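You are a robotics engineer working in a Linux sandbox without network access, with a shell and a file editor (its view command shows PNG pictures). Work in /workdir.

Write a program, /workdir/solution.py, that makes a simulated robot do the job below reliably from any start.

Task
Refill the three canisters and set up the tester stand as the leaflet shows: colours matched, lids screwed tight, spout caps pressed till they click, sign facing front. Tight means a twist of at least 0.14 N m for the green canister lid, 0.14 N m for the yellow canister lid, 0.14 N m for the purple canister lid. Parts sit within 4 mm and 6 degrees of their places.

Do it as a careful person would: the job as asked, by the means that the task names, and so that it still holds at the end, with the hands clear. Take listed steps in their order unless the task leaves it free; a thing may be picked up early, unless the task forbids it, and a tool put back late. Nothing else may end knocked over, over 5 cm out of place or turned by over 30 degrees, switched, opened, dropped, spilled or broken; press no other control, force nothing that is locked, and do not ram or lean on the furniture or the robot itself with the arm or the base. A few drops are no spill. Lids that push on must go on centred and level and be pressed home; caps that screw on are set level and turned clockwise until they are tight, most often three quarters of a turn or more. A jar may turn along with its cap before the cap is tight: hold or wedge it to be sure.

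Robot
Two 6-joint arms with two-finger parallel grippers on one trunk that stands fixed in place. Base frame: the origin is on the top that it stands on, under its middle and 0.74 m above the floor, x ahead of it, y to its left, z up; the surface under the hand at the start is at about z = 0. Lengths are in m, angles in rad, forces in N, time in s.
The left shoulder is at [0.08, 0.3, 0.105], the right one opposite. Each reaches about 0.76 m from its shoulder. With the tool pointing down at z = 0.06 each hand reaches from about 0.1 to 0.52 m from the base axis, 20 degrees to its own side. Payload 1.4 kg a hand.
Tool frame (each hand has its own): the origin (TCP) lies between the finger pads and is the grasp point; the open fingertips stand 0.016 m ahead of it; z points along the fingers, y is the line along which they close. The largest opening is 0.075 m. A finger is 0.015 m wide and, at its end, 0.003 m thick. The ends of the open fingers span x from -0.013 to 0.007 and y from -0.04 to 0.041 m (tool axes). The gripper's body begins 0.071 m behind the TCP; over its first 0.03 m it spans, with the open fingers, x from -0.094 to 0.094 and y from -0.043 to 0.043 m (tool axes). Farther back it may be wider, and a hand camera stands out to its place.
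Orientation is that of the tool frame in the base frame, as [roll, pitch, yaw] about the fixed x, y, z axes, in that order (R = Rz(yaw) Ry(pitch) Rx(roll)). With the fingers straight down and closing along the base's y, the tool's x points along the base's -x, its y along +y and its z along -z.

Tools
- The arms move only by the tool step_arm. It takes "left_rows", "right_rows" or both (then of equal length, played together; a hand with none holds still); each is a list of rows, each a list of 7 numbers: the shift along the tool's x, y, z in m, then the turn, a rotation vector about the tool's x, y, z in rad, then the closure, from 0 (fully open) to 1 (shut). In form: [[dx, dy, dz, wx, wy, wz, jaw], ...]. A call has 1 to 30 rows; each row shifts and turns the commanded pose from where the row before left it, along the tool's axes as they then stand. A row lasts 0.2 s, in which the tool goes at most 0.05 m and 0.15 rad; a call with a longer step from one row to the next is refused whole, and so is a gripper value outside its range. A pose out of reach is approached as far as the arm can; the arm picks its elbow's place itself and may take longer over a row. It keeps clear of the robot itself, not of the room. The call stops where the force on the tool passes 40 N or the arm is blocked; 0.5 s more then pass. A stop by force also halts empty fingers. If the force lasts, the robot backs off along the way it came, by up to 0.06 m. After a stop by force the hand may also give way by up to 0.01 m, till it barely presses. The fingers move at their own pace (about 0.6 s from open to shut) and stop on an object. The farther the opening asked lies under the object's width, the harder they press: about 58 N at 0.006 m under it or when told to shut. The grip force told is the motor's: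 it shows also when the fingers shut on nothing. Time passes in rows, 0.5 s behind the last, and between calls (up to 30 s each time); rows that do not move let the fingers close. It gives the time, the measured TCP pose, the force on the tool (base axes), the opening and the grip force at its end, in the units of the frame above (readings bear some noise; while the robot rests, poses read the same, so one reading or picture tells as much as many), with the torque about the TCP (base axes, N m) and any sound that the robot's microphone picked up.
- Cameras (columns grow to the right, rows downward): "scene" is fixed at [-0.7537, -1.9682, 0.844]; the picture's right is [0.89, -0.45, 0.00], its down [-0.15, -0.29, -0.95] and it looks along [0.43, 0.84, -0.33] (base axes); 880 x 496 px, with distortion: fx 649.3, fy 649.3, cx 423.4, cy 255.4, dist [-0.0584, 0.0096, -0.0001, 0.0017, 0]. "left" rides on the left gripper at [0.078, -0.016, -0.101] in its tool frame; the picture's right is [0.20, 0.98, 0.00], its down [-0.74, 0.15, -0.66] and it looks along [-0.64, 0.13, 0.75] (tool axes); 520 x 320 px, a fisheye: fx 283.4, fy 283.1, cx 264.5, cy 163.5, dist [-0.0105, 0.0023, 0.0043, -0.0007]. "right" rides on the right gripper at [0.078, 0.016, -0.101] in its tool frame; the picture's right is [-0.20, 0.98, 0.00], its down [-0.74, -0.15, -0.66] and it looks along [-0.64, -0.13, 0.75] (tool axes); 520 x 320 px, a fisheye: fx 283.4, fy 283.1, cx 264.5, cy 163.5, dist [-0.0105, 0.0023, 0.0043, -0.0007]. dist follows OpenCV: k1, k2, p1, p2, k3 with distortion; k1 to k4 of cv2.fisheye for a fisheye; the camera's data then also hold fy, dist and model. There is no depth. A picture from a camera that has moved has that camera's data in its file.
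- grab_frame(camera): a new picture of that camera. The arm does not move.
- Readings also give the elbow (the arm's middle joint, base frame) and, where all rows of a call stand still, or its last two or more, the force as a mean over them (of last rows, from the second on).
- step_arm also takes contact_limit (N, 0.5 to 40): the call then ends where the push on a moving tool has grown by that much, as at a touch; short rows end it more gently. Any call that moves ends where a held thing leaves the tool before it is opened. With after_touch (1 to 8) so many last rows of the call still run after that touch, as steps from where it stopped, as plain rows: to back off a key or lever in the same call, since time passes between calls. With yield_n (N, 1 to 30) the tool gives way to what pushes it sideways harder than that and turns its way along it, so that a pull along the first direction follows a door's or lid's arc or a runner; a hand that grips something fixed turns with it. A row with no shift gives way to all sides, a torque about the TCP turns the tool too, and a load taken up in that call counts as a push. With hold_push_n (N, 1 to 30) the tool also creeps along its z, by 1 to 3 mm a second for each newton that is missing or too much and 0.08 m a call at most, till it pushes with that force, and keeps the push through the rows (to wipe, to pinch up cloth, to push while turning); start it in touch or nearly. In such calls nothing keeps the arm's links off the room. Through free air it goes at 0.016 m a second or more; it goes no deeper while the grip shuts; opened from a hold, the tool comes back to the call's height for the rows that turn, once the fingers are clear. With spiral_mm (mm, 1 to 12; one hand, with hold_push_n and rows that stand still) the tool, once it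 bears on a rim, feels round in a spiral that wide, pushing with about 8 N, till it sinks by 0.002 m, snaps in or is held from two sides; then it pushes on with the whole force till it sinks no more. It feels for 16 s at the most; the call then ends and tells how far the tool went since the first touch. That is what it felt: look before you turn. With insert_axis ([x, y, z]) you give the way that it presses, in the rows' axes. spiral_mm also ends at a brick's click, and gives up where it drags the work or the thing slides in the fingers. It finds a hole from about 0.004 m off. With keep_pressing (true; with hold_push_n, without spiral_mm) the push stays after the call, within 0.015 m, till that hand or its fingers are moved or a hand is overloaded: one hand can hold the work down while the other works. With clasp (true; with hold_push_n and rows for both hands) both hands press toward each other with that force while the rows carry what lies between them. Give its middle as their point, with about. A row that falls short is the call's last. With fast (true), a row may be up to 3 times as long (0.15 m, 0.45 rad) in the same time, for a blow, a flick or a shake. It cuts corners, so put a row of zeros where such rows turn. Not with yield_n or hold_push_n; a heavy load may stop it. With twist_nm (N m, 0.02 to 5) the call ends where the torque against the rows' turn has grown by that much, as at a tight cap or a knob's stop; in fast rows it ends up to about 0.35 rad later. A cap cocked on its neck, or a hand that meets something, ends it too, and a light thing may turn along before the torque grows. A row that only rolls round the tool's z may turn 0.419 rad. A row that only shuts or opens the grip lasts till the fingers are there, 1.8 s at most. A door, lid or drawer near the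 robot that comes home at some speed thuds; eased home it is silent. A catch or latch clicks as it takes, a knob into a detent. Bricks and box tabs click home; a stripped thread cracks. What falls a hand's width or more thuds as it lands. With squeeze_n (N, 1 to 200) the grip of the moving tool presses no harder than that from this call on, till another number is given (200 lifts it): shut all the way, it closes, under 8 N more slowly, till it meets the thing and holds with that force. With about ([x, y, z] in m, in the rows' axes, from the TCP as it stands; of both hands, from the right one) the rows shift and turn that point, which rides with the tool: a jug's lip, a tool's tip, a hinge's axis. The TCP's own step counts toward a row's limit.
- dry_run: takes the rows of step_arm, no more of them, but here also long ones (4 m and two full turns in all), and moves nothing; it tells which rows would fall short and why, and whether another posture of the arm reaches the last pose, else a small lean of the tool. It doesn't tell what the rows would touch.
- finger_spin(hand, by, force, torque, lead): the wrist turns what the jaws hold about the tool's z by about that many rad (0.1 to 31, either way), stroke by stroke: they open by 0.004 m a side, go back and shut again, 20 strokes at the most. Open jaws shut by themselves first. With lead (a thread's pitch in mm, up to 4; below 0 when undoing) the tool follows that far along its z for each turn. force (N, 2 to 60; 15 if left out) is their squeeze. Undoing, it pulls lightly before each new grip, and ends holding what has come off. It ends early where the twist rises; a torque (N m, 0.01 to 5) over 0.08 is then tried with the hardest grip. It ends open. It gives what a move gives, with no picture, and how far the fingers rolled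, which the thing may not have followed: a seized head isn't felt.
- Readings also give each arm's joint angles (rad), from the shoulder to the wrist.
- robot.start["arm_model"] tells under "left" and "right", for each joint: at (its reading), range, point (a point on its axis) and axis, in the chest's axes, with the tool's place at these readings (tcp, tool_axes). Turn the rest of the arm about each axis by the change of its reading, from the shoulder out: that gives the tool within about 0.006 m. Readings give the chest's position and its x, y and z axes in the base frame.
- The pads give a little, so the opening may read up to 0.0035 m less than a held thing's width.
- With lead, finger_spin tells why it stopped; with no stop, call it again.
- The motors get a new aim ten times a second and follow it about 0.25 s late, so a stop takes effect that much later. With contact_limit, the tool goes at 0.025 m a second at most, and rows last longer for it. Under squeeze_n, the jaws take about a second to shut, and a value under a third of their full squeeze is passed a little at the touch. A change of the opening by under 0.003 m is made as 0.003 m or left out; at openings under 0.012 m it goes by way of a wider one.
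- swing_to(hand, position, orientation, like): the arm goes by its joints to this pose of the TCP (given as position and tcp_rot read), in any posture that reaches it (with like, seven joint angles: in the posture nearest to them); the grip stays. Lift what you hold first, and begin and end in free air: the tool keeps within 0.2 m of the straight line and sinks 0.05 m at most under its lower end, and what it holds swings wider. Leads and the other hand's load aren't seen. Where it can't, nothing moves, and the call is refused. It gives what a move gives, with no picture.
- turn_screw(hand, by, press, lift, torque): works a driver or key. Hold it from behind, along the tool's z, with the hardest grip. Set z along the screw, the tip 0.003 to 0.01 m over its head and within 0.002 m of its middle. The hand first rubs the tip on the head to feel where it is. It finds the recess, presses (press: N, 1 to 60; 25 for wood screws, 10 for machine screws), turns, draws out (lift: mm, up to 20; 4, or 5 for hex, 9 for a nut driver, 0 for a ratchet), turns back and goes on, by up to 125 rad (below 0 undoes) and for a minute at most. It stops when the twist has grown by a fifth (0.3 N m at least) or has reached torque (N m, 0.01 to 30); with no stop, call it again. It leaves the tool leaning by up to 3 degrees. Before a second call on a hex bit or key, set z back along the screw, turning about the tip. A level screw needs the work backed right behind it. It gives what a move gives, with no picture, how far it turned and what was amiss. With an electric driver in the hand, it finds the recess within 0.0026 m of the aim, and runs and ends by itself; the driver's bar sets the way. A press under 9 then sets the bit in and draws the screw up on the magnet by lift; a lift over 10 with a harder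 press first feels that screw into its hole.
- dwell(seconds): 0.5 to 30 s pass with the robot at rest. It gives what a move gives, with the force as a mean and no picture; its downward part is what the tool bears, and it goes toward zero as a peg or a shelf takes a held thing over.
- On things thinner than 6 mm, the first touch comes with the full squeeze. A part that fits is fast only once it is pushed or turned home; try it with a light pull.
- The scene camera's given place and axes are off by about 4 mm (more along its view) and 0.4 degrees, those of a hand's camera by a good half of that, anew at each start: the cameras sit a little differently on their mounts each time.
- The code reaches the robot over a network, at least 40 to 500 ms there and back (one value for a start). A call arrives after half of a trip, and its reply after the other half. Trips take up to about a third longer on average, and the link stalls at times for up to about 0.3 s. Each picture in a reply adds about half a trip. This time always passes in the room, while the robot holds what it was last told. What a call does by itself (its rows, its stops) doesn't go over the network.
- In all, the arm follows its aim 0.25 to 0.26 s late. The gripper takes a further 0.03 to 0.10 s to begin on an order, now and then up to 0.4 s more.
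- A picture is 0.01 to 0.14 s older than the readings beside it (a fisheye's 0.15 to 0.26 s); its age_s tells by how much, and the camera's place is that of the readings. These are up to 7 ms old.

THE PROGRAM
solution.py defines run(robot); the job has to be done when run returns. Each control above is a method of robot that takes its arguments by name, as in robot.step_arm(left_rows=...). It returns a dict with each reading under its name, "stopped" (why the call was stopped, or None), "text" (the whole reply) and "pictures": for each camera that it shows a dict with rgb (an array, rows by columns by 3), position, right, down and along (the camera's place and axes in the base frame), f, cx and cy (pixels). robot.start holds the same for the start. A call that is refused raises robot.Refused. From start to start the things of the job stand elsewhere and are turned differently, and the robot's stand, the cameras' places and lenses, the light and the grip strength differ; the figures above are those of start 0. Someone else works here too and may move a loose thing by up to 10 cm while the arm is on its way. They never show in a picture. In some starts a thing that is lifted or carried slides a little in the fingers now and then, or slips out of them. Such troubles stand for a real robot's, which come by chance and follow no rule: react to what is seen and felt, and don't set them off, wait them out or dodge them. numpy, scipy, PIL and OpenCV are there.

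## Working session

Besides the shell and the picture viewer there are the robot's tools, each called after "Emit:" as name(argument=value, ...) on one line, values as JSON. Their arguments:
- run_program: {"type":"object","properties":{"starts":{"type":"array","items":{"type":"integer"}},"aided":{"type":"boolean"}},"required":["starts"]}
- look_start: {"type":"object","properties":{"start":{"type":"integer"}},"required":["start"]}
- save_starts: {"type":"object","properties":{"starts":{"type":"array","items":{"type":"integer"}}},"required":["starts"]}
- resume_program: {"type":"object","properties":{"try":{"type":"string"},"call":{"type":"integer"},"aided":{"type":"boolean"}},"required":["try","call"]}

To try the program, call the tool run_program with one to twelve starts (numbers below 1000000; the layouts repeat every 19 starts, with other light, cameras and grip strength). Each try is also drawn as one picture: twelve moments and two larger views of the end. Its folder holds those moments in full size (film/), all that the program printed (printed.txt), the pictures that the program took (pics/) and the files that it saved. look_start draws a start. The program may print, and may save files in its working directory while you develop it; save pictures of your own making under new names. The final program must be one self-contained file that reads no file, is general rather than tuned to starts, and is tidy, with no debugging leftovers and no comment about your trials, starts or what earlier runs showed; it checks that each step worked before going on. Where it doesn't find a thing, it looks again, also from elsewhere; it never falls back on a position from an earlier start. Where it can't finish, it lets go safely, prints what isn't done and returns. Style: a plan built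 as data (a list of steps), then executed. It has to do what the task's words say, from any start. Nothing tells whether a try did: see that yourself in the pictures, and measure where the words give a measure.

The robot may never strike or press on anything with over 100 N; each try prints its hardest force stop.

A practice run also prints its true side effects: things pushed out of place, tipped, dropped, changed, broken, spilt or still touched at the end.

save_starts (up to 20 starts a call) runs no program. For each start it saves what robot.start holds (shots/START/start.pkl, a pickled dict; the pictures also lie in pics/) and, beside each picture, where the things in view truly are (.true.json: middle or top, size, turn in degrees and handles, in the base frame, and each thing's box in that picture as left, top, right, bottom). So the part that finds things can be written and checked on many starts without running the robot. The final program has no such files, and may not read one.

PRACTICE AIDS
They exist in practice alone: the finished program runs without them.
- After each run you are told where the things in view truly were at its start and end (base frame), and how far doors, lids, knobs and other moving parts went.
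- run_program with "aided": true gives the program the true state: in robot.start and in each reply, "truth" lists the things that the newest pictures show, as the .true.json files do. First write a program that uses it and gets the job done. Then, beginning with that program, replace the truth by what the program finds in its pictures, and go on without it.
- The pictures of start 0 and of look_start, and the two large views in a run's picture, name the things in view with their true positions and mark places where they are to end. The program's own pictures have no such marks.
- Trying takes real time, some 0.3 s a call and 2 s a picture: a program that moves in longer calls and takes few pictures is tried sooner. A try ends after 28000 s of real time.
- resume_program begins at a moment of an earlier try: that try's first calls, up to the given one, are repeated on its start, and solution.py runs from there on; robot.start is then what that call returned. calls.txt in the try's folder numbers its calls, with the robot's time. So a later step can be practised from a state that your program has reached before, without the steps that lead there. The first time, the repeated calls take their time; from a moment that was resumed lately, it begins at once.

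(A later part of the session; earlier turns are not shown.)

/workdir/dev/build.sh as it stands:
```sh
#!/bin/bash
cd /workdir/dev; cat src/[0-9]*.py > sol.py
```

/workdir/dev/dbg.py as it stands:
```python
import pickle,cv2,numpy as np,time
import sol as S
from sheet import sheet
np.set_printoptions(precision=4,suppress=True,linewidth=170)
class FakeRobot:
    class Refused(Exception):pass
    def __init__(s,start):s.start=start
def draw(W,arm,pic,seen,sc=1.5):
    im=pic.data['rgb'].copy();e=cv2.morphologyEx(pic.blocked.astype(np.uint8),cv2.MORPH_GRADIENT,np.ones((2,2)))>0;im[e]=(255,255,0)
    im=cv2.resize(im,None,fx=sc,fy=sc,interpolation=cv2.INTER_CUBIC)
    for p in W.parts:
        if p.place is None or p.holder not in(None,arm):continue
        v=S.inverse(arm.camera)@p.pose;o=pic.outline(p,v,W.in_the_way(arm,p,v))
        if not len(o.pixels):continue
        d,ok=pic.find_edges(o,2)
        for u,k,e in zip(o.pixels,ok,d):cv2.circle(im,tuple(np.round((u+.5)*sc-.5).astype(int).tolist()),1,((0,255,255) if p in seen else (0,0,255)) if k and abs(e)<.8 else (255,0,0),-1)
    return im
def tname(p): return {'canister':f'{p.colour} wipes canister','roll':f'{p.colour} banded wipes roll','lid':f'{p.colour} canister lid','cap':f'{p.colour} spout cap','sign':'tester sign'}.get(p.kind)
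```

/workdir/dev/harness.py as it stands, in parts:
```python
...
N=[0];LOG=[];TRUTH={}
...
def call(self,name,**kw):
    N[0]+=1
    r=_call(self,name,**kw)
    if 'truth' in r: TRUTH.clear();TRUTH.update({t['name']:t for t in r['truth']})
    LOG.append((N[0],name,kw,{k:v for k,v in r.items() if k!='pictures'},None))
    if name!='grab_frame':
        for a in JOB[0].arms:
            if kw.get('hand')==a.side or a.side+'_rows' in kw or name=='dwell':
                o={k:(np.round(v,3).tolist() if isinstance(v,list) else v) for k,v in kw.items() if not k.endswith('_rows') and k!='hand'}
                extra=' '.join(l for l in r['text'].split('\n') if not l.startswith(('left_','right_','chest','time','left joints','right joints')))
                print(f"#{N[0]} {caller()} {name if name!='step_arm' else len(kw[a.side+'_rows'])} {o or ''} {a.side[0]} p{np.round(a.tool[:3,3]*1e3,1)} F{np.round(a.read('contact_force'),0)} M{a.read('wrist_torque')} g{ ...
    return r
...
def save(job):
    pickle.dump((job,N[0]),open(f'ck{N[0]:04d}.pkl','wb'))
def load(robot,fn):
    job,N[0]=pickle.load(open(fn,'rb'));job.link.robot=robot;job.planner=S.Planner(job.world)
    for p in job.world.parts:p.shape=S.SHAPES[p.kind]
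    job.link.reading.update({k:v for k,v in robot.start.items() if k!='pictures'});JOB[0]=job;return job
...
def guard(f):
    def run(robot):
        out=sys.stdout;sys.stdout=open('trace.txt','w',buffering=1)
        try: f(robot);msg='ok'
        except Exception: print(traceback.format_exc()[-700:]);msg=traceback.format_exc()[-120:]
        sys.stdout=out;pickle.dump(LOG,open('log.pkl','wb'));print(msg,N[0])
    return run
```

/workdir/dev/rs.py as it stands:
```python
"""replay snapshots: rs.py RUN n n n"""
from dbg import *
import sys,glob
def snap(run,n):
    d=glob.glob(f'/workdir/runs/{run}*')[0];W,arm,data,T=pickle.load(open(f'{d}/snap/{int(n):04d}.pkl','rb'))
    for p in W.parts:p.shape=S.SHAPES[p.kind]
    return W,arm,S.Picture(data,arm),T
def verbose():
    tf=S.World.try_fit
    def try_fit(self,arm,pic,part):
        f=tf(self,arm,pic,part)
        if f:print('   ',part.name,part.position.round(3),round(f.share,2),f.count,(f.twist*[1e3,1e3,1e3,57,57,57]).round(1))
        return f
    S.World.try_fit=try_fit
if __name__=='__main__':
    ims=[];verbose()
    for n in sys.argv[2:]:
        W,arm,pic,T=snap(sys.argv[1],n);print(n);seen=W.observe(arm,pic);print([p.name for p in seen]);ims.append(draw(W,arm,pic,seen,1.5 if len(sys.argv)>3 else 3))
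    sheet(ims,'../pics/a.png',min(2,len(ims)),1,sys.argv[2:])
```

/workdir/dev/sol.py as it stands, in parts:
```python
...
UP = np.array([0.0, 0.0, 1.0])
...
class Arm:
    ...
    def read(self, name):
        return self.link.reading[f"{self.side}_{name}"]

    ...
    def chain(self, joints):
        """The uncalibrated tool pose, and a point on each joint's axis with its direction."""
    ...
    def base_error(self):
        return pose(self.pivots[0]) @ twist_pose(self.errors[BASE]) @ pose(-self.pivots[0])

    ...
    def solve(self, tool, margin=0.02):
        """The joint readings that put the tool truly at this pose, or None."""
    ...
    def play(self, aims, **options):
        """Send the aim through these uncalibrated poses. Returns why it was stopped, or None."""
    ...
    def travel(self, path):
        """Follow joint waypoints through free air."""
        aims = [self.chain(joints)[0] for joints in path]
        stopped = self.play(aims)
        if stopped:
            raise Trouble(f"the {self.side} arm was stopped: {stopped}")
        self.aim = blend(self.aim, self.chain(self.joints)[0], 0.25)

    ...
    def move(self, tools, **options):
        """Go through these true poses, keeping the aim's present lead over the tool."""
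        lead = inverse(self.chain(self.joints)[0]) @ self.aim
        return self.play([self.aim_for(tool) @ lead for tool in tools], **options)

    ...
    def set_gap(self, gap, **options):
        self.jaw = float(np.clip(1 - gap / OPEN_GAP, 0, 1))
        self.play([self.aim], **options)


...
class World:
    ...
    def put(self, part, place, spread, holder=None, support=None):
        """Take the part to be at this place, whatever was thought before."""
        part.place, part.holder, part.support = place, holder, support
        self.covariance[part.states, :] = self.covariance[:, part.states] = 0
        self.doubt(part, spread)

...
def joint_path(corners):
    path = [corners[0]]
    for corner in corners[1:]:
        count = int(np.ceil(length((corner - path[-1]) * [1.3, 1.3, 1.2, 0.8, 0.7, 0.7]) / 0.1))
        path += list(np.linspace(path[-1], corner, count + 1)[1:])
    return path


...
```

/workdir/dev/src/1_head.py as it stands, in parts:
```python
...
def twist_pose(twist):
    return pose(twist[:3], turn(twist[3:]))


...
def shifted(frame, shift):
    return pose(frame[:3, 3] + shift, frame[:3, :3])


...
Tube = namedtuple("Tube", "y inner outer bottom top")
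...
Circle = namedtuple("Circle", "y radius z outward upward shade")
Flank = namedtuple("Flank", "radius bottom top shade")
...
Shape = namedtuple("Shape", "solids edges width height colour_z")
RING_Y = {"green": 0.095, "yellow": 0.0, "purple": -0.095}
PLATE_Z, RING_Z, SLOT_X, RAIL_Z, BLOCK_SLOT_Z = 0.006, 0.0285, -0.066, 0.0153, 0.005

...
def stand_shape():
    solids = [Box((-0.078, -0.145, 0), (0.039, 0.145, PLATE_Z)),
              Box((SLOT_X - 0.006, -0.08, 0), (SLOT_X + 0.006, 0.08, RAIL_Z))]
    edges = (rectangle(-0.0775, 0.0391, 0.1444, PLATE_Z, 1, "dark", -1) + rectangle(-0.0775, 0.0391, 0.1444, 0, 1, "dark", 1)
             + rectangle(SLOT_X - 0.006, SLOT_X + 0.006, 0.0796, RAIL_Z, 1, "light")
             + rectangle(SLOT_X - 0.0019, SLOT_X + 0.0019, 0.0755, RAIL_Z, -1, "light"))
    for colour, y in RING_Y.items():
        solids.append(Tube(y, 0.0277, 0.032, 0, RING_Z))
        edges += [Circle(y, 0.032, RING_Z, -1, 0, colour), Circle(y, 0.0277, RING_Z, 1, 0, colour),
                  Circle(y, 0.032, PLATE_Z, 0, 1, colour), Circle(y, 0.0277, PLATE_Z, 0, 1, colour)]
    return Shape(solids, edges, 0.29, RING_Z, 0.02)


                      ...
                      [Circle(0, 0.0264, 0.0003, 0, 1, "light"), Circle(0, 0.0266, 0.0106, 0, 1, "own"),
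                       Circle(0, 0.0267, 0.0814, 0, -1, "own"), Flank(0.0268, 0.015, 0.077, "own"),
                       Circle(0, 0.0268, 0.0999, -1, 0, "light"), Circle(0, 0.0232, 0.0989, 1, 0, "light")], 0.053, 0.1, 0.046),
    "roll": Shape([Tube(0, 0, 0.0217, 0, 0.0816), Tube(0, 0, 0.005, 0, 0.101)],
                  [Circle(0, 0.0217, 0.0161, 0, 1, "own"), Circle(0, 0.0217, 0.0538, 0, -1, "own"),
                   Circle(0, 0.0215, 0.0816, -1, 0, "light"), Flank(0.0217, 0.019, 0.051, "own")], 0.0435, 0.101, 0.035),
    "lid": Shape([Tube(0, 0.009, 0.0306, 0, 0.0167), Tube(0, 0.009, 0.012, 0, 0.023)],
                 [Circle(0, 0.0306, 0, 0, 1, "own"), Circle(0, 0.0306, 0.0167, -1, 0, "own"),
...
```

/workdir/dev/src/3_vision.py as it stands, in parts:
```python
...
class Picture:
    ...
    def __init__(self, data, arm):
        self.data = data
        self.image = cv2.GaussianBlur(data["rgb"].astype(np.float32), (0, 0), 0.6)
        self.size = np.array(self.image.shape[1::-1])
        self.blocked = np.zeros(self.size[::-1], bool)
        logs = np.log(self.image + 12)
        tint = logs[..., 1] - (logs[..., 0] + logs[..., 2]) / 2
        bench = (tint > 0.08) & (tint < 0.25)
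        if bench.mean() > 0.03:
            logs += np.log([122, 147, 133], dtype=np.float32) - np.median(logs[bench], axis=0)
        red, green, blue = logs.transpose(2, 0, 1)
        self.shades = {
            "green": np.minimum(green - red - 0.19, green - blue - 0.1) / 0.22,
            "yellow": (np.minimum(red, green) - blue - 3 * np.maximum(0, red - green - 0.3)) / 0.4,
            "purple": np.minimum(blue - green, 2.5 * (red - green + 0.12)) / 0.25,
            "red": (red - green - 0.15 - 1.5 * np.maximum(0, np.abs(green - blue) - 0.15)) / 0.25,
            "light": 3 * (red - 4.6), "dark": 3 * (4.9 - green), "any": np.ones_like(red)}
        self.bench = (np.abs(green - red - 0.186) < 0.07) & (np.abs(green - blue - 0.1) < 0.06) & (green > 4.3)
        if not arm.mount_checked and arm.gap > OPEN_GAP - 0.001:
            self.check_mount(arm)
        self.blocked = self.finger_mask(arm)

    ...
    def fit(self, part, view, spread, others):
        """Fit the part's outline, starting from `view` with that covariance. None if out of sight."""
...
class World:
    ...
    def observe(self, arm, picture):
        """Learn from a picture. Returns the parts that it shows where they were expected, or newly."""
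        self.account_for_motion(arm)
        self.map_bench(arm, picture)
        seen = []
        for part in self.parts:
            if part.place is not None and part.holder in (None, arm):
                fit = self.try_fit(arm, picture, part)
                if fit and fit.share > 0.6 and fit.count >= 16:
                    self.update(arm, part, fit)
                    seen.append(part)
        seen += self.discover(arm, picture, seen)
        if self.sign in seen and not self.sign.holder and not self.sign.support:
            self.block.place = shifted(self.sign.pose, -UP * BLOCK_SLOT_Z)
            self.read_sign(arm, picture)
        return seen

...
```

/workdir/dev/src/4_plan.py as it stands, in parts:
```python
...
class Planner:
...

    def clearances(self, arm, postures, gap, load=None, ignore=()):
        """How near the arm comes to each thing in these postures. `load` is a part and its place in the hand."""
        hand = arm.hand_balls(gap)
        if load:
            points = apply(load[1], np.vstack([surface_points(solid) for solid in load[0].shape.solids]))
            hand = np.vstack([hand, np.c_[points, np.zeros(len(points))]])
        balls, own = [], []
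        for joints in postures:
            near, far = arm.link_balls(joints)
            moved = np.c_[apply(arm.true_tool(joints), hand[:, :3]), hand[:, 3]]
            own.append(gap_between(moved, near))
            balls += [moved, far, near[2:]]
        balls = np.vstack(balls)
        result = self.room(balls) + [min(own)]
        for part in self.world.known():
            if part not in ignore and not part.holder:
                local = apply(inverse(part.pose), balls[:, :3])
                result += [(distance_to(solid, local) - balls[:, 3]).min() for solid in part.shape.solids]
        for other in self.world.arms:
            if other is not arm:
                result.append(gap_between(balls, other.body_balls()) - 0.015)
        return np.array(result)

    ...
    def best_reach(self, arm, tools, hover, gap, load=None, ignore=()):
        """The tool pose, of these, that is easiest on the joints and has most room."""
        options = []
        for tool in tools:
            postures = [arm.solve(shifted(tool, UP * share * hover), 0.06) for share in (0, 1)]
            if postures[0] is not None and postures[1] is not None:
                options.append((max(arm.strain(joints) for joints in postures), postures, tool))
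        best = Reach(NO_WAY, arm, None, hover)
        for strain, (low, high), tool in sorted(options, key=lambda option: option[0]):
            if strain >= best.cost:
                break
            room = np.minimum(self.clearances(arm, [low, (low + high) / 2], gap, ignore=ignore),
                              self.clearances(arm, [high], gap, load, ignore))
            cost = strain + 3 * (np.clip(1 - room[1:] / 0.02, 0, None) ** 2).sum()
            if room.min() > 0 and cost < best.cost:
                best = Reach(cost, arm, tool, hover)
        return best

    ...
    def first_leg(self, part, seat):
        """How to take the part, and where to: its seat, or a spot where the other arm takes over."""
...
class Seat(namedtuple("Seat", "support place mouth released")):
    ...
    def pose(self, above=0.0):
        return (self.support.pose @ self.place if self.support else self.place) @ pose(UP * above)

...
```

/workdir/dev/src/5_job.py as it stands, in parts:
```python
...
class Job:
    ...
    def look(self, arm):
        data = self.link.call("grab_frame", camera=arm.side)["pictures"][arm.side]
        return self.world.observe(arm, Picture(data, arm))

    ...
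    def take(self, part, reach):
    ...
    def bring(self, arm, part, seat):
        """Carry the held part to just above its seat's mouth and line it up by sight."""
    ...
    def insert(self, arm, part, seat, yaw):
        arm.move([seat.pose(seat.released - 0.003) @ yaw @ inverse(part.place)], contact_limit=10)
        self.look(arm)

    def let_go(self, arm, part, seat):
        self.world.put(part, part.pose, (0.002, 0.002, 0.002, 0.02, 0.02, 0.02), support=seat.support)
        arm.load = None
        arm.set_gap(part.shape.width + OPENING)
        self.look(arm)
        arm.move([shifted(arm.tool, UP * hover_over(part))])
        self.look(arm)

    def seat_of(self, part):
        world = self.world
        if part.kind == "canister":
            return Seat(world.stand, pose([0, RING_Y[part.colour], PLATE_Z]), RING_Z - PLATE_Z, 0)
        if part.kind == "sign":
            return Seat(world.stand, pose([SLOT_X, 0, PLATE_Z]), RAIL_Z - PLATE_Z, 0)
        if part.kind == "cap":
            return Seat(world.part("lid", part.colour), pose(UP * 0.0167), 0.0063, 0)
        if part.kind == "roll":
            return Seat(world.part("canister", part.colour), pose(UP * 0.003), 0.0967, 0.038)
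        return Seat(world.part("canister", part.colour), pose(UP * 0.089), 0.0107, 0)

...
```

```bash
cd /workdir/dev; python3 rs.py 010 120 123 | grep -E "^[0-9]|green roll"
```

```text
120
    green roll [ 0.167 -0.121 -0.   ] 0.72 65 [-0.7 -0.2 -0.1  0.3 -0.2 -0. ]
['stand', 'purple canister', 'green roll', 'purple roll', 'green cap', 'yellow cap', 'purple cap']
123
    green roll [ 0.166 -0.121 -0.   ] 0.56 62 [-0.7  0.3  0.7  0.1  0.2 -0. ]
    green roll [ 0.165 -0.118  0.   ] 0.54 60 [ 1.2 -2.1  0.5  0.1  0.2  0. ]
    green roll [ 0.166 -0.12   0.   ] 0.54 60 [ 0.   0.   0.5  0.1  0.2 -0. ]
```

View /workdir/pics/a.png

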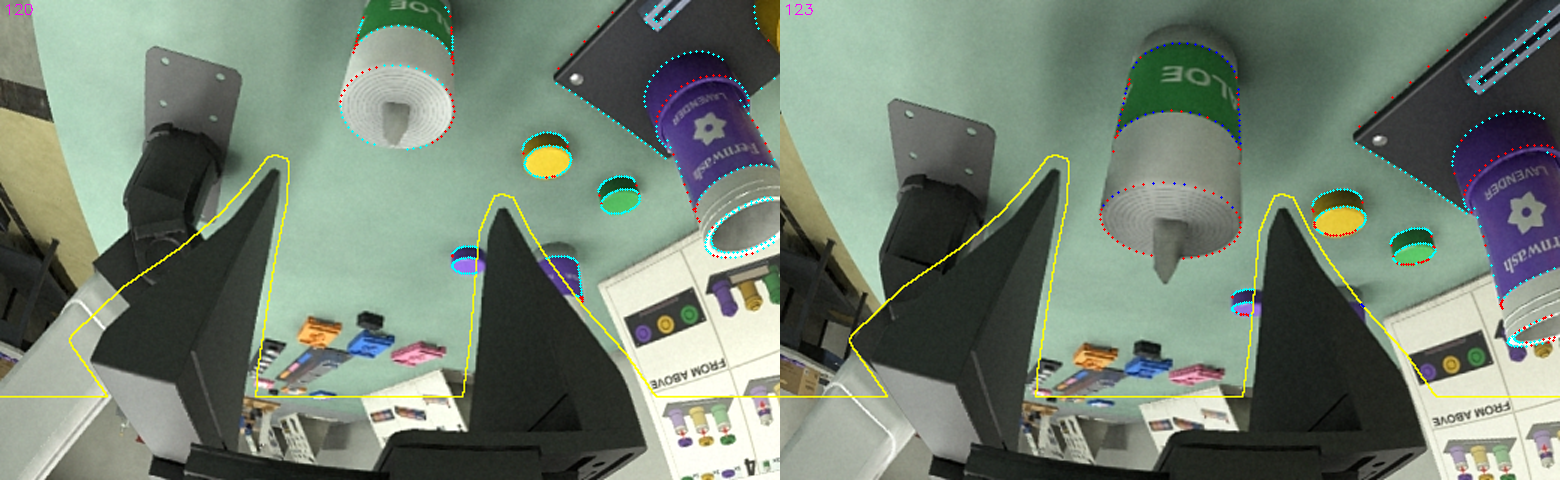

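```bash
cd /workdir/dev; python3 - <<'E'
p='src/3_vision.py';s=open(p).read()
s=s.replace('"light": 3 * (red - 4.6),','"light": 3 * (red - 4.6) - 8 * np.minimum(np.abs(green - red), 0.2),')
s=s.replace("fit.share > 0.6 and fit.count >= 16","fit.share > 0.5 and fit.count >= 16")
open(p,'w').write(s)
p='src/1_head.py';s=open(p).read()
s=s.replace('Circle(0, 0.0215, 0.0816, -1, 0, "light"), Flank(0.0217, 0.019, 0.051, "own")]','Flank(0.0217, 0.019, 0.051, "own"),\n                   Flank(0.0215, 0.057, 0.079, "light"), Circle(0, 0.0215, 0.0816, -1, 0, "light"), Circle(0, 0.0215, 0, 0, 1, "light")]').replace('0, -1, "own"),\n                   Flank(0.0217','0, -1, "own"), Flank(0.0217')
open(p,'w').write(s)
E
./build.sh; python3 rs.py 010 120 123 | grep -E "^[0-9]|green roll"; python3 dims.py roll .3 009 010; python3 dims.py canister .25 009 | tail -7; python3 dims.py stand .3 009 | tail -32 | grep -v "^Line"
```

```text
120
    green roll [ 0.167 -0.121 -0.   ] 0.71 81 [-0.7 -0.   0.2  0.3 -0.3 -0.1]
['stand', 'purple canister', 'green roll', 'purple roll', 'green cap', 'yellow cap', 'purple cap']
123
    green roll [ 0.166 -0.121 -0.   ] 0.56 86 [-0.3 -0.1  0.2  0.1  0.2 -0. ]
['stand', 'purple canister', 'green roll', 'green cap', 'yellow cap', 'purple cap']
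27 views
0 [ 0.14 -0.29  0.22  0.6   0.2   0.13 -0.32  0.06 -0.05  0.69] [0.58 0.68]
1 [ 0.17 -0.47  0.22  0.53  0.24  0.27 -0.36 -0.04 -0.01  1.23] [0.56 0.69]
2 [ 0.19 -0.47  0.21  0.52  0.26  0.35 -0.39 -0.05  0.04  1.31] [0.56 0.7 ]
3 [ 0.22 -0.45  0.21  0.51  0.26  0.37 -0.39 -0.06  0.08  1.36] [0.56 0.7 ]
Circle [0.0, 0.0219, 0.0157] own 0.87 169
Circle [0.0, 0.0219, 0.0543] own 0.69 196
Flank [0.022, 0.019, 0.051] own 0.78 214
Flank [0.0219, 0.057, 0.079] light 0.42 289
Circle [0.0, 0.0211, 0.0815] light 0.95 470
Circle [0.0, 0.0216, 0.0014] light 0.21 150
3 [ 0.09  0.12 -0.11 -0.01  0.07 -0.08  0.05 -0.01 -0.13  0.02 -0.11] [0.66 0.85]
Circle [0.0, 0.0265, 0.0004] light 0.96 272
Circle [0.0, 0.0265, 0.0106] own 0.94 305
Circle [0.0, 0.0268, 0.0813] own 0.82 547
Flank [0.0269, 0.015, 0.077] own 0.62 630
Circle [0.0, 0.0268, 0.0998] light 0.77 1368
Circle [0.0, 0.0232, 0.0988] light 0.88 1533
0 [ 0.02  0.87 -0.18 -0.63 -0.01 -0.13  0.22 -0.07 -0.03  0.88 -0.12 -0.69 -0.15 -0.04  0.04  0.11 -0.11  1.26 -0.15 -0.16 -0.18  0.17 -0.21  0.65] [0.83 0.88]
1 [ 0.02  1.01 -0.16 -0.74 -0.01 -0.12  0.33 -0.05  0.08  1.46 -0.08 -0.72 -0.16 -0.01  0.06  0.09  0.01  1.55 -0.16 -0.2  -0.2   0.14 -0.3   0.69] [0.92 0.96]
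2 [ 0.02  1.06 -0.14 -0.65 -0.01 -0.09  0.31  0.    0.09  1.51 -0.1  -0.68 -0.15  0.05  0.01  0.15  0.03  1.6  -0.16 -0.19 -0.2   0.16 -0.33  0.72] [0.91 0.97]
3 [ 0.01  1.06 -0.15 -0.62 -0.01 -0.11  0.32 -0.    0.09  1.51 -0.1  -0.67 -0.13  0.1  -0.    0.15  0.04  1.61 -0.16 -0.19 -0.2   0.16 -0.32  0.73] [0.92 0.97]
Circle [0.095, 0.032, 0.0296] green 0.99 206
Circle [0.095, 0.0276, 0.0279] green 0.85 41
Circle [0.095, 0.032, 0.0059] green 1.0 69
Circle [0.095, 0.028, 0.006] green 0.67 6
Circle [0.0, 0.0321, 0.03] yellow 1.0 431
Circle [0.0, 0.0276, 0.0278] yellow 0.9 348
Circle [0.0, 0.0319, 0.0061] yellow 0.97 186
Circle [0.0, 0.0277, 0.0062] yellow 0.98 129
Circle [-0.095, 0.032, 0.0301] purple 0.98 619
Circle [-0.095, 0.0275, 0.0283] purple 0.98 535
Circle [-0.095, 0.0318, 0.0062] purple 0.92 276
Circle [-0.095, 0.0274, 0.0067] purple 0.94 209
```

```bash
cd /workdir/dev; python3 - <<'E'
p='src/1_head.py';s=open(p).read()
a=s.index('    "roll": Shape(');b=s.index('    "lid": Shape(')
s=s[:a]+'''    "roll": Shape([Tube(0, 0, 0.0212, 0, 0.0816), Tube(0, 0, 0.005, 0, 0.101)],
                  [Circle(0, 0.0219, 0.0157, 0, 1, "own"), Circle(0, 0.0219, 0.0543, 0, -1, "own"), Flank(0.022, 0.019, 0.051, "own"),
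                   Flank(0.022, 0.057, 0.079, "any"), Circle(0, 0.0211, 0.0815, -1, 0, "light")], 0.044, 0.101, 0.035),
'''+s[b:]
s=s.replace("0.006, 0.0285, -0.066","0.006, 0.03, -0.066").replace("Circle(y, 0.0277, RING_Z, 1, 0, colour)","Circle(y, 0.0276, RING_Z - 0.002, 1, 0, colour)").replace("Tube(y, 0.0277, 0.032, 0, RING_Z)","Tube(y, 0.0282, 0.032, 0, RING_Z - 0.0005)")
open(p,'w').write(s)
E
./build.sh; python3 rs.py 010 120 123 | grep -E "^[0-9]|green roll"
```

```text
120
    green roll [ 0.167 -0.121 -0.   ] 0.73 85 [-0.8 -0.2  0.5 -0.  -0.   0. ]
['stand', 'purple canister', 'green roll', 'purple roll', 'green cap', 'yellow cap', 'purple cap']
123
    green roll [ 0.166 -0.121 -0.   ] 0.72 100 [-0.6 -0.3  0.4 -0.1  0.1  0. ]
['stand', 'purple canister', 'green roll', 'green cap', 'yellow cap', 'purple cap']
```

Emit:
resume_program(try="009_start5", call=118, aided=true)

```text
start 5: the program ran to its end; ended at 337 s after 86 calls; force stops 0; side effects: none; picture: runs/011_start5/film.png
truly, at the start (base frame, m): green wipes canister middle [0.415, 0.334, 0.05], turned -91.0 degrees; green banded wipes roll middle [0.168, -0.121, 0.051], turned -60.0 degrees; yellow wipes canister middle [0.414, 0.424, 0.05], turned -52.0 degrees; yellow banded wipes roll middle [0.426, 0.036, 0.051], turned 80.0 degrees; purple wipes canister middle [0.452, 0.18, 0.05], turned -180.0 degrees; purple banded wipes roll middle [0.401, -0.269, 0.051], turned 162.0 degrees; tester sign middle [0.167, 0.059, 0.028], turned -100.0 degrees; green canister lid middle [0.305, 0.476, 0.012], turned -97.0 degrees; green spout cap middle [0.376, -0.166, 0.007], turned -164.0 degrees; yellow canister lid middle [0.207, 0.222, 0.012], turned -72.0 degrees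; yellow spout cap middle [0.296, -0.166, 0.007], turned -12.0 degrees; purple canister lid middle [0.325, 0.333, 0.012], turned -84.0 degrees; purple spout cap middle [0.332, -0.317, 0.007], turned -108.0 degrees; black end cap middle [0.315, -0.525, 0.009], turned -98.0 degrees; tester stand leaflet middle [0.589, -0.08, 0.133], turned -91.0 degrees; slotted block middle [0.167, 0.059, 0.008], turned -100.0 degrees
truly, at the end (base frame, m): green wipes canister middle [0.336, 0.126, 0.056], turned -120.0 degrees; green banded wipes roll middle [0.335, 0.126, 0.061], turned -16.0 degrees; yellow wipes canister middle [0.337, 0.03, 0.056], turned -111.0 degrees; yellow banded wipes roll middle [0.336, 0.029, 0.061], turned 50.0 degrees; purple wipes canister middle [0.336, -0.066, 0.056], turned 136.0 degrees; purple banded wipes roll middle [0.334, -0.066, 0.061], turned -150.0 degrees; tester sign middle [0.167, 0.059, 0.028], turned -100.0 degrees; green canister lid middle [0.305, 0.476, 0.012], turned -97.0 degrees; green spout cap middle [0.376, -0.166, 0.007], turned -164.0 degrees; yellow canister lid middle [0.207, 0.222, 0.012], turned -72.0 degrees; yellow spout cap middle [0.296, -0.166, 0.007], turned -12.0 degrees; purple canister lid middle [0.325, 0.333, 0.012], turned -84.0 degrees; purple spout cap middle [0.332, -0.317, 0.007], turned -108.0 degrees; tester stand leaflet middle [0.589, -0.08, 0.133], turned -91.0 degrees; slotted block middle [0.167, 0.059, 0.008], turned -100.0 degrees
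 raise Trouble(f"no way to bring the {part.name} to its place")
sol.Trouble: no way to bring the green lid to its place
 204
```

```bash
cd /workdir; grep -v "/travel" runs/011*/trace.txt | grep -v "steer/move" | sed 's/\[[ a-z]*\]//' | cut -c1-200
```

```text
== place ('roll', 'green') after call 118
#120 look l d1.7/0.45  true[0.168, -0.121, 0.051] tilt0
#121 place/take/move 2 l p[ 163.1 -117.  84. ] F[ 1. -4. 1.] M[0.05, 0.05, 0.0] g71.8/0.0 
#123 look l d1.4/0.33  true[0.168, -0.121, 0.051] tilt0
#125 place/take/set_gap 1 {'squeeze_n': 14} l p[ 166.3 -117.5  83.8] F[ 1. -1. -0.] M[0.0, 0.01, -0.01] g43.3/15.1 
#126 place/take/move 2 l p[ 165.2 -116.8 147.8] F[-1. 6. -5.] M[-0.05, 0.0, -0.02] g43.3/15.4 
#127 look l d0.6/0.21  held[-0.2 0.1 10.5] true[0.168, -0.12, 0.114] tilt0
#129 look l d0.7/0.38  seat[ 2.3 -3.5 117.7] tilt[-1.3 0.2] held[-0.1 -0. 10.3] true[0.333, 0.122, 0.18] tilt1
#132 look l d0.3/0.07  seat[ -1.  0.4 100.1] tilt[0.4 0.1] held[ 0.1 -0. 10.3] true[0.334, 0.126, 0.161] tilt1
#133 place/insert/move 2 {'contact_limit': 10} l p[325.9 128.7 127.7] F[ 3. -2. 1.] M[-0.01, 0.01, -0.03] g42.9/14.3 
#134 look l d1.0/0.26  seat[-1.5 1.6 33.1] tilt[ 0.4 -0.4] held[ 0.1 -0. 10.3] true[0.335, 0.127, 0.093] tilt1
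#135 place/let_go/set_gap 1 l p[327. 129.9 127.9] F[ 2. -2. 1.] M[-0.01, 0.06, -0.02] g57.7/0.1 
#136 look l d0.2/0.06  seat[-1.5 1.5 33.1] tilt[ 0.4 -0.4] true[0.335, 0.126, 0.061] tilt0
#137 place/let_go/move 2 l p[328.8 129.5 193. ] F[-3. 2. -3.] M[-0.01, -0.05, 0.03] g57.7/0.1 
#138 look l d0.5/0.15  seat[-1.5 1.5 33.1] tilt[ 0.4 -0.4] true[0.335, 0.126, 0.061] tilt0
== place ('roll', 'yellow') after call 138
#140 look l d1.2/0.29  true[0.426, 0.036, 0.051] tilt0
#141 place/take/move 2 l p[420.5 35.4 86.4] F[ 3. -3. -0.] M[0.03, 0.08, -0.02] g71.8/0.1 
#144 look l d2.0/0.22  true[0.426, 0.036, 0.051] tilt0
#146 place/take/set_gap 1 {'squeeze_n': 14} l p[419.1 39.5 84.2] F[ 2. -2. -0.] M[0.0, -0.01, -0.02] g43.3/15.1 
#147 place/take/move 2 l p[417.8 41.1 149.2] F[-6. 4. -4.] M[-0.02, -0.08, -0.03] g43.3/14.9 
#148 look l d0.4/0.19  held[0.1 0. 9.8] true[0.425, 0.038, 0.116] tilt1
#150 look l d1.6/0.54  seat[ -0.8  5.9 111.2] tilt[ 0. -0.1] held[0.1 0. 9.7] true[0.341, 0.033, 0.172] tilt1
#153 look l d0.5/0.21  seat[ -1.3 -0.7 101.3] tilt[0.5 0.1] held[0.1 0.1 9.5] true[0.336, 0.03, 0.161] tilt1
#156 place/insert/move 2 {'contact_limit': 10} l p[331.  31.1 127.3] F[ 2. -2. 1.] M[0.08, 0.06, -0.02] g43.3/15.3 
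#157 look l d0.7/0.07  seat[ 1.9 -0.5 35. ] tilt[-0.4 -0.3] held[0.1 0.1 9.5] true[0.337, 0.028, 0.095] tilt1
#158 place/let_go/set_gap 1 l p[331.  32.5 127.1] F[ 1. -1. 0.] M[0.03, 0.01, -0.03] g58.1/0.0 
#159 look l d0.7/0.16  seat[ 1.9 -0.4 35. ] tilt[-0.4 -0.3] true[0.336, 0.029, 0.061] tilt0
#160 place/let_go/move 2 l p[328.4 32. 196. ] F[-3. 4. -3.] M[-0.05, -0.05, 0.01] g58.1/0.1 
#161 look l d1.0/0.20  seat[ 1.9 -0.4 35. ] tilt[-0.4 -0.3] true[0.336, 0.029, 0.061] tilt0
== place ('roll', 'purple') after call 161
#164 look r d1.7/0.85  true[0.401, -0.269, 0.051] tilt0
#165 place/take/move 2 r p[ 398.9 -267.  88.5] F[1. 0. 2.] M[0.01, 0.01, -0.03] g72.2/0.0 
#167 look r d2.1/0.46  true[0.401, -0.269, 0.051] tilt0
#168 place/take/set_gap 1 {'squeeze_n': 14} r p[ 399.6 -265.9  82.8] F[0. 0. 2.] M[0.02, 0.02, 0.01] g43.3/15.0 
#169 place/take/move 2 r p[ 399.8 -265.  133.6] F[-2. -0. -1.] M[-0.02, 0.04, -0.01] g26.1/0.0 stopped in row 2 (right hand): the held thing left the tool; the commanded pose is now the measured one
#170 look r d0.1/0.02  held[-1.4 0.  7.6] true[0.397, -0.271, 0.051] tilt0
#172 look r d1.1/0.29  held[-1.4 0.  7.6] true[0.397, -0.271, 0.051] tilt0
#175 look r d0.6/0.36  held[-1.4 0.  7.6] true[0.397, -0.271, 0.051] tilt0
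#178 place/insert/move 1 {'contact_limit': 10} r p[ 89.9 -70.  80.5] F[0. 2. 2.] M[-0.03, -0.02, 0.01] g0.0/7.5 
#179 look r d0.6/0.07  held[-1.4 0.  7.6] true[0.397, -0.271, 0.051] tilt0
#180 place/let_go/set_gap 1 r p[ 90.5 -69.2 80.5] F[1. 1. 1.] M[-0.02, -0.03, -0.03] g57.7/0.1 
#181 look r d0.1/0.09  true[0.397, -0.271, 0.051] tilt0
#182 place/let_go/move 2 r p[ 90. -70.5 134.1] F[-2. -1. -1.] M[0.01, -0.04, 0.02] g57.7/0.0 
#183 look r d0.4/0.08  true[0.397, -0.271, 0.051] tilt0
#185 look r d0.4/0.27  true[0.397, -0.271, 0.051] tilt0
#186 place/take/move 2 r p[ 393.2 -267.6  87.6] F[3. 0. 2.] M[0.01, 0.09, 0.04] g71.8/0.1 
#188 look r d1.1/0.09  true[0.397, -0.271, 0.051] tilt0
#189 place/take/set_gap 1 {'squeeze_n': 14} r p[ 392.5 -269.  81.1] F[0. 0. 2.] M[0.0, 0.03, -0.01] g43.3/9.1 
#190 place/take/move 2 r p[ 391.3 -270.5 130.8] F[-2. 0. -3.] M[-0.02, -0.05, -0.02] g43.3/9.4 
#191 look r d0.3/0.12  held[-1. -0.1 7.3] true[0.395, -0.273, 0.099] tilt1
#193 look r d0.8/0.28  seat[ -0.2 -4. 107.9] tilt[-0.2 -0. ] held[ 0. -0.2 7.2] true[0.332, -0.069, 0.166] tilt1
#196 look r d0.5/0.17  seat[ -1.  -0.6 102.7] tilt[0.1 0.2] held[ 0.3 -0.2 7.2] true[0.334, -0.065, 0.161] tilt0
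#199 place/insert/move 2 {'contact_limit': 10} r p[330.4 -65.8 123.7] F[3. 2. 2.] M[-0.02, 0.04, -0.01] g42.9/15.1 
#200 look r d0.7/0.12  seat[-0.2 -1.8 33.1] tilt[0.1 0.1] held[ 0.3 -0.2 7.2] true[0.334, -0.067, 0.091] tilt0
#201 place/let_go/set_gap 1 r p[330.7 -65.7 124.4] F[2. 2. 1.] M[-0.03, -0.02, -0.02] g57.7/0.0 
#202 look r d0.3/0.13  seat[-0.2 -1.8 33.2] tilt[0. 0.1] true[0.334, -0.066, 0.061] tilt0
#203 place/let_go/move 2 r p[329.5 -65.5 185.8] F[-4. -3. -3.] M[0.01, -0.04, 0.03] g57.7/0.0 
#204 look r d0.3/0.11  seat[-0.2 -1.8 33.2] tilt[0. 0.1] true[0.334, -0.066, 0.061] tilt0
== place ('lid', 'green') after call 204
k (most recent call last):
  File "/workdir/dev/harness.py", line 53, in run
    try: f(robot);msg='ok'
         ~^^^^^^^
  File "solution.py", line 7, in run
    step(job,'place','lid','green')
    ~~~~^^^^^^^^^^^^^^^^^^^^^^^^^^^
  File "/workdir/dev/harness.py", line 49, in step
    getattr(job,name)(*args)
    ~~~~~~~~~~~~~~~~~^^^^^^^
  File "/workdir/dev/sol.py", line 1112, in place
    reach, seat = self.planner.first_leg(part, self.seat_of(part))
                  ~~~~~~~~~~~~~~~~~~~~~~^^^^^^^^^^^^^^^^^^^^^^^^^^
  File "/workdir/dev/sol.py", line 943, in first_leg
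    raise Trouble(f"no way to bring the {part.name} to its place")
sol.Trouble: no way to bring the green lid to its place
```

```bash
cd /workdir/dev; python3 - <<'E'
p='src/4_plan.py';s=open(p).read()
s=s.replace("def clearances(self, arm, postures, gap, load=None, ignore=()):","def clearances(self, arm, postures, gap, load=None, ignore=()):")
s=s.replace("            if other is not arm:\n                result.append","            if other is not arm and other not in ignore:\n                result.append")
s=s.replace('''        options = []
        for tool in tools:''','''        options, ignore = [], [*ignore, *self.world.arms]
        for tool in tools:''')
open(p,'w').write(s)
p='src/5_job.py';s=open(p).read()
s=s.replace("self.world.put(part, part.pose, (0.002","self.world.put(part, seat.pose() if seat.released else part.pose, (0.002")
s=s.replace("pose(UP * 0.003), 0.0967, 0.038)","pose(UP * 0.004), 0.096, 0.036)")
open(p,'w').write(s)
E
./build.sh
cat > ../solution.py <<'E'
import sys;sys.path.insert(0,'/workdir/dev')
from harness import *
import harness as H
@guard
def run(robot):
    job=load(robot,'/workdir/runs/011_start5/ck0204.pkl');W=job.world
    for c in S.COLOURS: p=W.part('roll',c);p.place=job.seat_of(p).pose()
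    part=H.FOCUS[0]=W.part('lid','green');reach,seat=job.planner.first_leg(part,job.seat_of(part));arm=reach.arm
    job.take(part,reach);yaw=job.bring(arm,part,seat);job.look(arm);save(job)
    job.insert(arm,part,seat,yaw);save(job)
    r=job.link.call('finger_spin',hand=arm.side,by=9,force=20,torque=0.2,lead=3);print(r['text']);job.look(arm)
    save(job)
E
```

```text
(no output)
```

Emit:
resume_program(try="011_start5", call=204, aided=true)

```text
start 5: the program ran to its end; ended at 425 s after 22 calls; force stops 0; side effects: testers lid green is still touched; picture: runs/012_start5/film.png
truly, at the start (base frame, m): green wipes canister middle [0.415, 0.334, 0.05], turned -91.0 degrees; green banded wipes roll middle [0.168, -0.121, 0.051], turned -60.0 degrees; yellow wipes canister middle [0.414, 0.424, 0.05], turned -52.0 degrees; yellow banded wipes roll middle [0.426, 0.036, 0.051], turned 80.0 degrees; purple wipes canister middle [0.452, 0.18, 0.05], turned -180.0 degrees; purple banded wipes roll middle [0.401, -0.269, 0.051], turned 162.0 degrees; tester sign middle [0.167, 0.059, 0.028], turned -100.0 degrees; green canister lid middle [0.305, 0.476, 0.012], turned -97.0 degrees; green spout cap middle [0.376, -0.166, 0.007], turned -164.0 degrees; yellow canister lid middle [0.207, 0.222, 0.012], turned -72.0 degrees; yellow spout cap middle [0.296, -0.166, 0.007], turned -12.0 degrees; purple canister lid middle [0.325, 0.333, 0.012], turned -84.0 degrees; purple spout cap middle [0.332, -0.317, 0.007], turned -108.0 degrees; black end cap middle [0.315, -0.525, 0.009], turned -98.0 degrees; tester stand leaflet middle [0.589, -0.08, 0.133], turned -91.0 degrees; slotted block middle [0.167, 0.059, 0.008], turned -100.0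 degrees
truly, at the end (base frame, m): green wipes canister middle [0.336, 0.124, 0.056], turned -139.0 degrees; green banded wipes roll middle [0.335, 0.126, 0.061], turned -29.0 degrees; yellow wipes canister middle [0.336, 0.031, 0.056], turned -111.0 degrees; yellow banded wipes roll middle [0.335, 0.032, 0.061], turned 49.0 degrees; purple wipes canister middle [0.336, -0.066, 0.056], turned 136.0 degrees; purple banded wipes roll middle [0.094, -0.065, 0.051], turned 72.0 degrees; tester sign middle [0.167, 0.059, 0.028], turned -100.0 degrees; green canister lid middle [0.336, 0.124, 0.108], turned 81.0 degrees; green spout cap middle [0.376, -0.166, 0.007], turned -164.0 degrees; yellow canister lid middle [0.207, 0.222, 0.012], turned -72.0 degrees; yellow spout cap middle [0.296, -0.166, 0.007], turned -12.0 degrees; purple canister lid middle [0.325, 0.333, 0.012], turned -84.0 degrees; purple spout cap middle [0.332, -0.317, 0.007], turned -108.0 degrees; slotted block middle [0.167, 0.059, 0.008], turned -100.0 degrees; tester stand leaflet middle [0.589, -0.08, 0.133], turned -91.0 degrees; black end cap middle [0.315, -0.525, 0.009], turned -98.0 degrees
ok 226
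```

```bash
cd /workdir; grep -v "/travel" runs/012*/trace.txt | grep -v "^right_" | cut -c1-400
```

```text
#206 look l d1.4/0.31 [glid plid] true[0.305, 0.476, 0.012] tilt0
#207 take/move 2 l p[292.9 475.  23.3] F[ 0. -0. 1.] M[-0.01, 0.03, 0.05] g74.9/0.0 
#208 take/steer/move 1 l p[292.8 475.5 18.6] F[ 1. -1. 2.] M[-0.03, 0.03, -0.01] g74.9/0.1 
#209 take/steer/move 1 l p[294. 475.5 17.7] F[ 0. -1. 2.] M[-0.01, 0.02, 0.04] g74.9/0.0 
#210 look l d1.0/0.25 [glid plid] true[0.305, 0.476, 0.012] tilt0
#211 take/steer/move 1 l p[294.4 476.4 18. ] F[0. 1. 0.] M[-0.01, 0.02, -0.03] g74.9/0.1 
#212 take/set_gap 1 {'squeeze_n': 20} l p[294.6 476.1 18. ] F[-1. -0. -0.] M[0.0, -0.02, -0.02] g60.5/16.1 
#213 take/move 1 l p[289.7 474.2 56.4] F[-1. -0. -2.] M[0.05, -0.05, 0.03] g60.5/16.3 
#214 look l d0.3/0.05 [glid plid] held[-0.5 0.  6.5] true[0.3, 0.475, 0.05] tilt1
#217 look l d0.3/0.25 [ sta glid gcan ycan pcan rsig] seat[-0.1 1.7 26.2] tilt[-0.2 0.3] held[-0.5 0.  6.5] true[0.336, 0.127, 0.132] tilt0
#218 bring/steer/move 1 l p[331. 126.1 134.1] F[-2. 0. 0.] M[0.0, 0.01, 0.05] g60.5/16.4 
#219 bring/steer/move 1 l p[330.8 127.1 131.4] F[1. 0. 2.] M[-0.02, 0.03, 0.02] g60.5/16.0 
#220 look l d0.6/0.13 [ sta glid gcan ycan rsig] seat[-0.1 -0.1 18. ] tilt[ 0.1 -0.1] held[-0.5 0.  6.5] true[0.335, 0.125, 0.124] tilt0
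#221 bring/steer/move 1 l p[330.4 127. 129.1] F[2. 0. 1.] M[0.02, 0.05, 0.04] g60.5/16.2 
#222 look l d0.2/0.09 [ sta glid gcan ycan rsig] seat[-0.1 -0.1 15.3] tilt[ 0.1 -0.1] held[-0.5 0.  6.5] true[0.335, 0.125, 0.122] tilt0
#223 insert/move 1 {'contact_limit': 10} l p[329.4 128. 115.8] F[ 3. -3. 7.] M[0.0, 0.25, -0.02] g60.5/16.0 
#224 look l d0.3/0.10 [ sta glid ycan rsig] seat[-0.8 0.1 2.5] tilt[-0.3 -0. ] held[-0.5 0.  6.5] true[0.334, 0.126, 0.109] tilt1
#225 finger_spin {'by': 9, 'force': 20, 'torque': 0.2, 'lead': 3} l p[331.7 125.8 113.9] F[ 3. -2. 3.] M[-0.01, 0.06, 0.03] g60.5/16.2 fingers rolled: 1.396 strokes: 4 stopped: the arm has no room for the strokes
time: 424.5
left_position: [0.3347, 0.1204, 0.1176]
left_tcp_rot: [3.1, -0.021, 0.839]
left_contact_force: [2.8, -1.6, 3.1]
left_wrist_torque: [-0.01, 0.06, 0.03]
left_finger_gap: 0.0605
left_grip_force: 16.2
left_joint angles: [0.724, 0.161, 0.0, 1.684, 1.255, 1.592, -1.58]
left_elbow: [0.1071, 0.2591, 0.366]
chest position: [0.0001, -0.0, 0.1051]
chest axes: [[1.0, 0.0, 0.0], [0.0, 1.0, 0.0], [0.0, 0.0, 1.0]]
fingers rolled: 1.396
strokes: 4
stopped: the arm has no room for the strokes
#226 look l d0.9/0.22 [ sta glid ylid gcap rsig] seat[ 1.4 -0.8 -0.5] tilt[ 0.2 -0.5] held[-0.5 0.  6.4] true[0.336, 0.124, 0.108] tilt0
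```

```bash
cd /workdir/dev; python3 - <<'E'
p='harness.py';s=open(p).read()
s=s.replace("    if name!='grab_frame':\n        for a in JOB[0].arms:\n            if kw.get('hand')==a.side or a.side+'_rows' in kw or name=='dwell':\n","""    if name!='grab_frame':
        for a in JOB[0].arms:
            if kw.get('hand')==a.side or a.side+'_rows' in kw or name=='dwell':
                if not r['stopped']: KLOG.append((N[0],a.side,a.joints,a.solve(a.base_error()@a.aim@S.twist_pose(a.errors[S.TOOL]),-1),a.errors.copy(),a.read('contact_force'),a.read('wrist_torque'),a.chain(a.joints)))
""").replace("N=[0];","KLOG=[];N=[0];").replace("pickle.dump(LOG,open('log.pkl','wb'))","pickle.dump(LOG,open('log.pkl','wb'));pickle.dump(KLOG,open('klog.pkl','wb'))")
open(p,'w').write(s)
E
ls ../runs/012_start5/*.pkl
cat > ../solution.py <<'E'
import sys;sys.path.insert(0,'/workdir/dev')
from harness import *
import harness as H
@guard
def run(robot):
    job=load(robot,'/workdir/runs/012_start5/ck0224.pkl');W=job.world;arm=job.arms[0];part=H.FOCUS[0]=W.part('lid','green')
    job.look(arm);arm.set_gap(0,squeeze_n=45)
    for i in range(4):
        arm.play([S.shifted(arm.aim,-S.UP*.005)]);print(np.degrees(part.pose[:2,2]).round(1))
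    job.look(arm)
    for i in range(4): arm.play([S.shifted(arm.aim,S.UP*.005)])
    for d in ([.004,0,0],[-.008,0,0],[.004,.004,0],[0,-.008,0],[0,.004,0]): arm.play([S.shifted(arm.aim,d)])
    job.look(arm)
    # free air, for the stiffness of every joint
    arm.set_gap(.075);arm.load=None;W.put(part,part.pose,np.ones(6)*.001,support=W.part('canister','green'));arm.move([S.shifted(arm.tool,S.UP*.03)])
    rs=np.random.RandomState(0);q0=arm.joints-[0,.25,0,0,0,0];arm.travel(S.joint_path([arm.joints,q0])[1:])
    for i in range(25): arm.play([arm.chain(q0+rs.randn(6)*.03)[0]])
E
```

```text
../runs/012_start5/ck0222.pkl
../runs/012_start5/ck0224.pkl
../runs/012_start5/ck0226.pkl
../runs/012_start5/log.pkl
```

Emit:
resume_program(try="012_start5", call=224, aided=true)

```text
start 5: the program ran to its end; ended at 422 s after 45 calls; force stops 0; side effects: none; picture: runs/013_start5/film.png
truly, at the start (base frame, m): green wipes canister middle [0.415, 0.334, 0.05], turned -91.0 degrees; green banded wipes roll middle [0.168, -0.121, 0.051], turned -60.0 degrees; yellow wipes canister middle [0.414, 0.424, 0.05], turned -52.0 degrees; yellow banded wipes roll middle [0.426, 0.036, 0.051], turned 80.0 degrees; purple wipes canister middle [0.452, 0.18, 0.05], turned -180.0 degrees; purple banded wipes roll middle [0.401, -0.269, 0.051], turned 162.0 degrees; tester sign middle [0.167, 0.059, 0.028], turned -100.0 degrees; green canister lid middle [0.305, 0.476, 0.012], turned -97.0 degrees; green spout cap middle [0.376, -0.166, 0.007], turned -164.0 degrees; yellow canister lid middle [0.207, 0.222, 0.012], turned -72.0 degrees; yellow spout cap middle [0.296, -0.166, 0.007], turned -12.0 degrees; purple canister lid middle [0.325, 0.333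, 0.012], turned -84.0 degrees; purple spout cap middle [0.332, -0.317, 0.007], turned -108.0 degrees; black end cap middle [0.315, -0.525, 0.009], turned -98.0 degrees; tester stand leaflet middle [0.589, -0.08, 0.133], turned -91.0 degrees; slotted block middle [0.167, 0.059, 0.008], turned -100.0 degrees
truly, at the end (base frame, m): green wipes canister middle [0.336, 0.126, 0.056], turned -119.0 degrees; green banded wipes roll middle [0.337, 0.125, 0.061], turned -8.0 degrees; yellow wipes canister middle [0.336, 0.031, 0.056], turned -111.0 degrees; yellow banded wipes roll middle [0.335, 0.032, 0.061], turned 49.0 degrees; purple wipes canister middle [0.336, -0.066, 0.056], turned 136.0 degrees; purple banded wipes roll middle [0.094, -0.065, 0.051], turned 72.0 degrees; tester sign middle [0.167, 0.059, 0.028], turned -100.0 degrees; green canister lid middle [0.336, 0.126, 0.109], turned 159.0 degrees; green spout cap middle [0.376, -0.166, 0.007], turned -164.0 degrees; yellow canister lid middle [0.207, 0.222, 0.012], turned -72.0 degrees; yellow spout cap middle [0.296, -0.166, 0.007], turned -12.0 degrees; purple canister lid middle [0.325, 0.333, 0.012], turned -84.0 degrees; purple spout cap middle [0.332, -0.317, 0.007], turned -108.0 degrees; slotted block middle [0.167, 0.059, 0.008], turned -100.0 degrees; tester stand leaflet middle [0.589, -0.08, 0.133], turned -91.0 degrees; black end cap middle [0.315, -0.525, 0.009], turned -98.0 degrees
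ok 269
```

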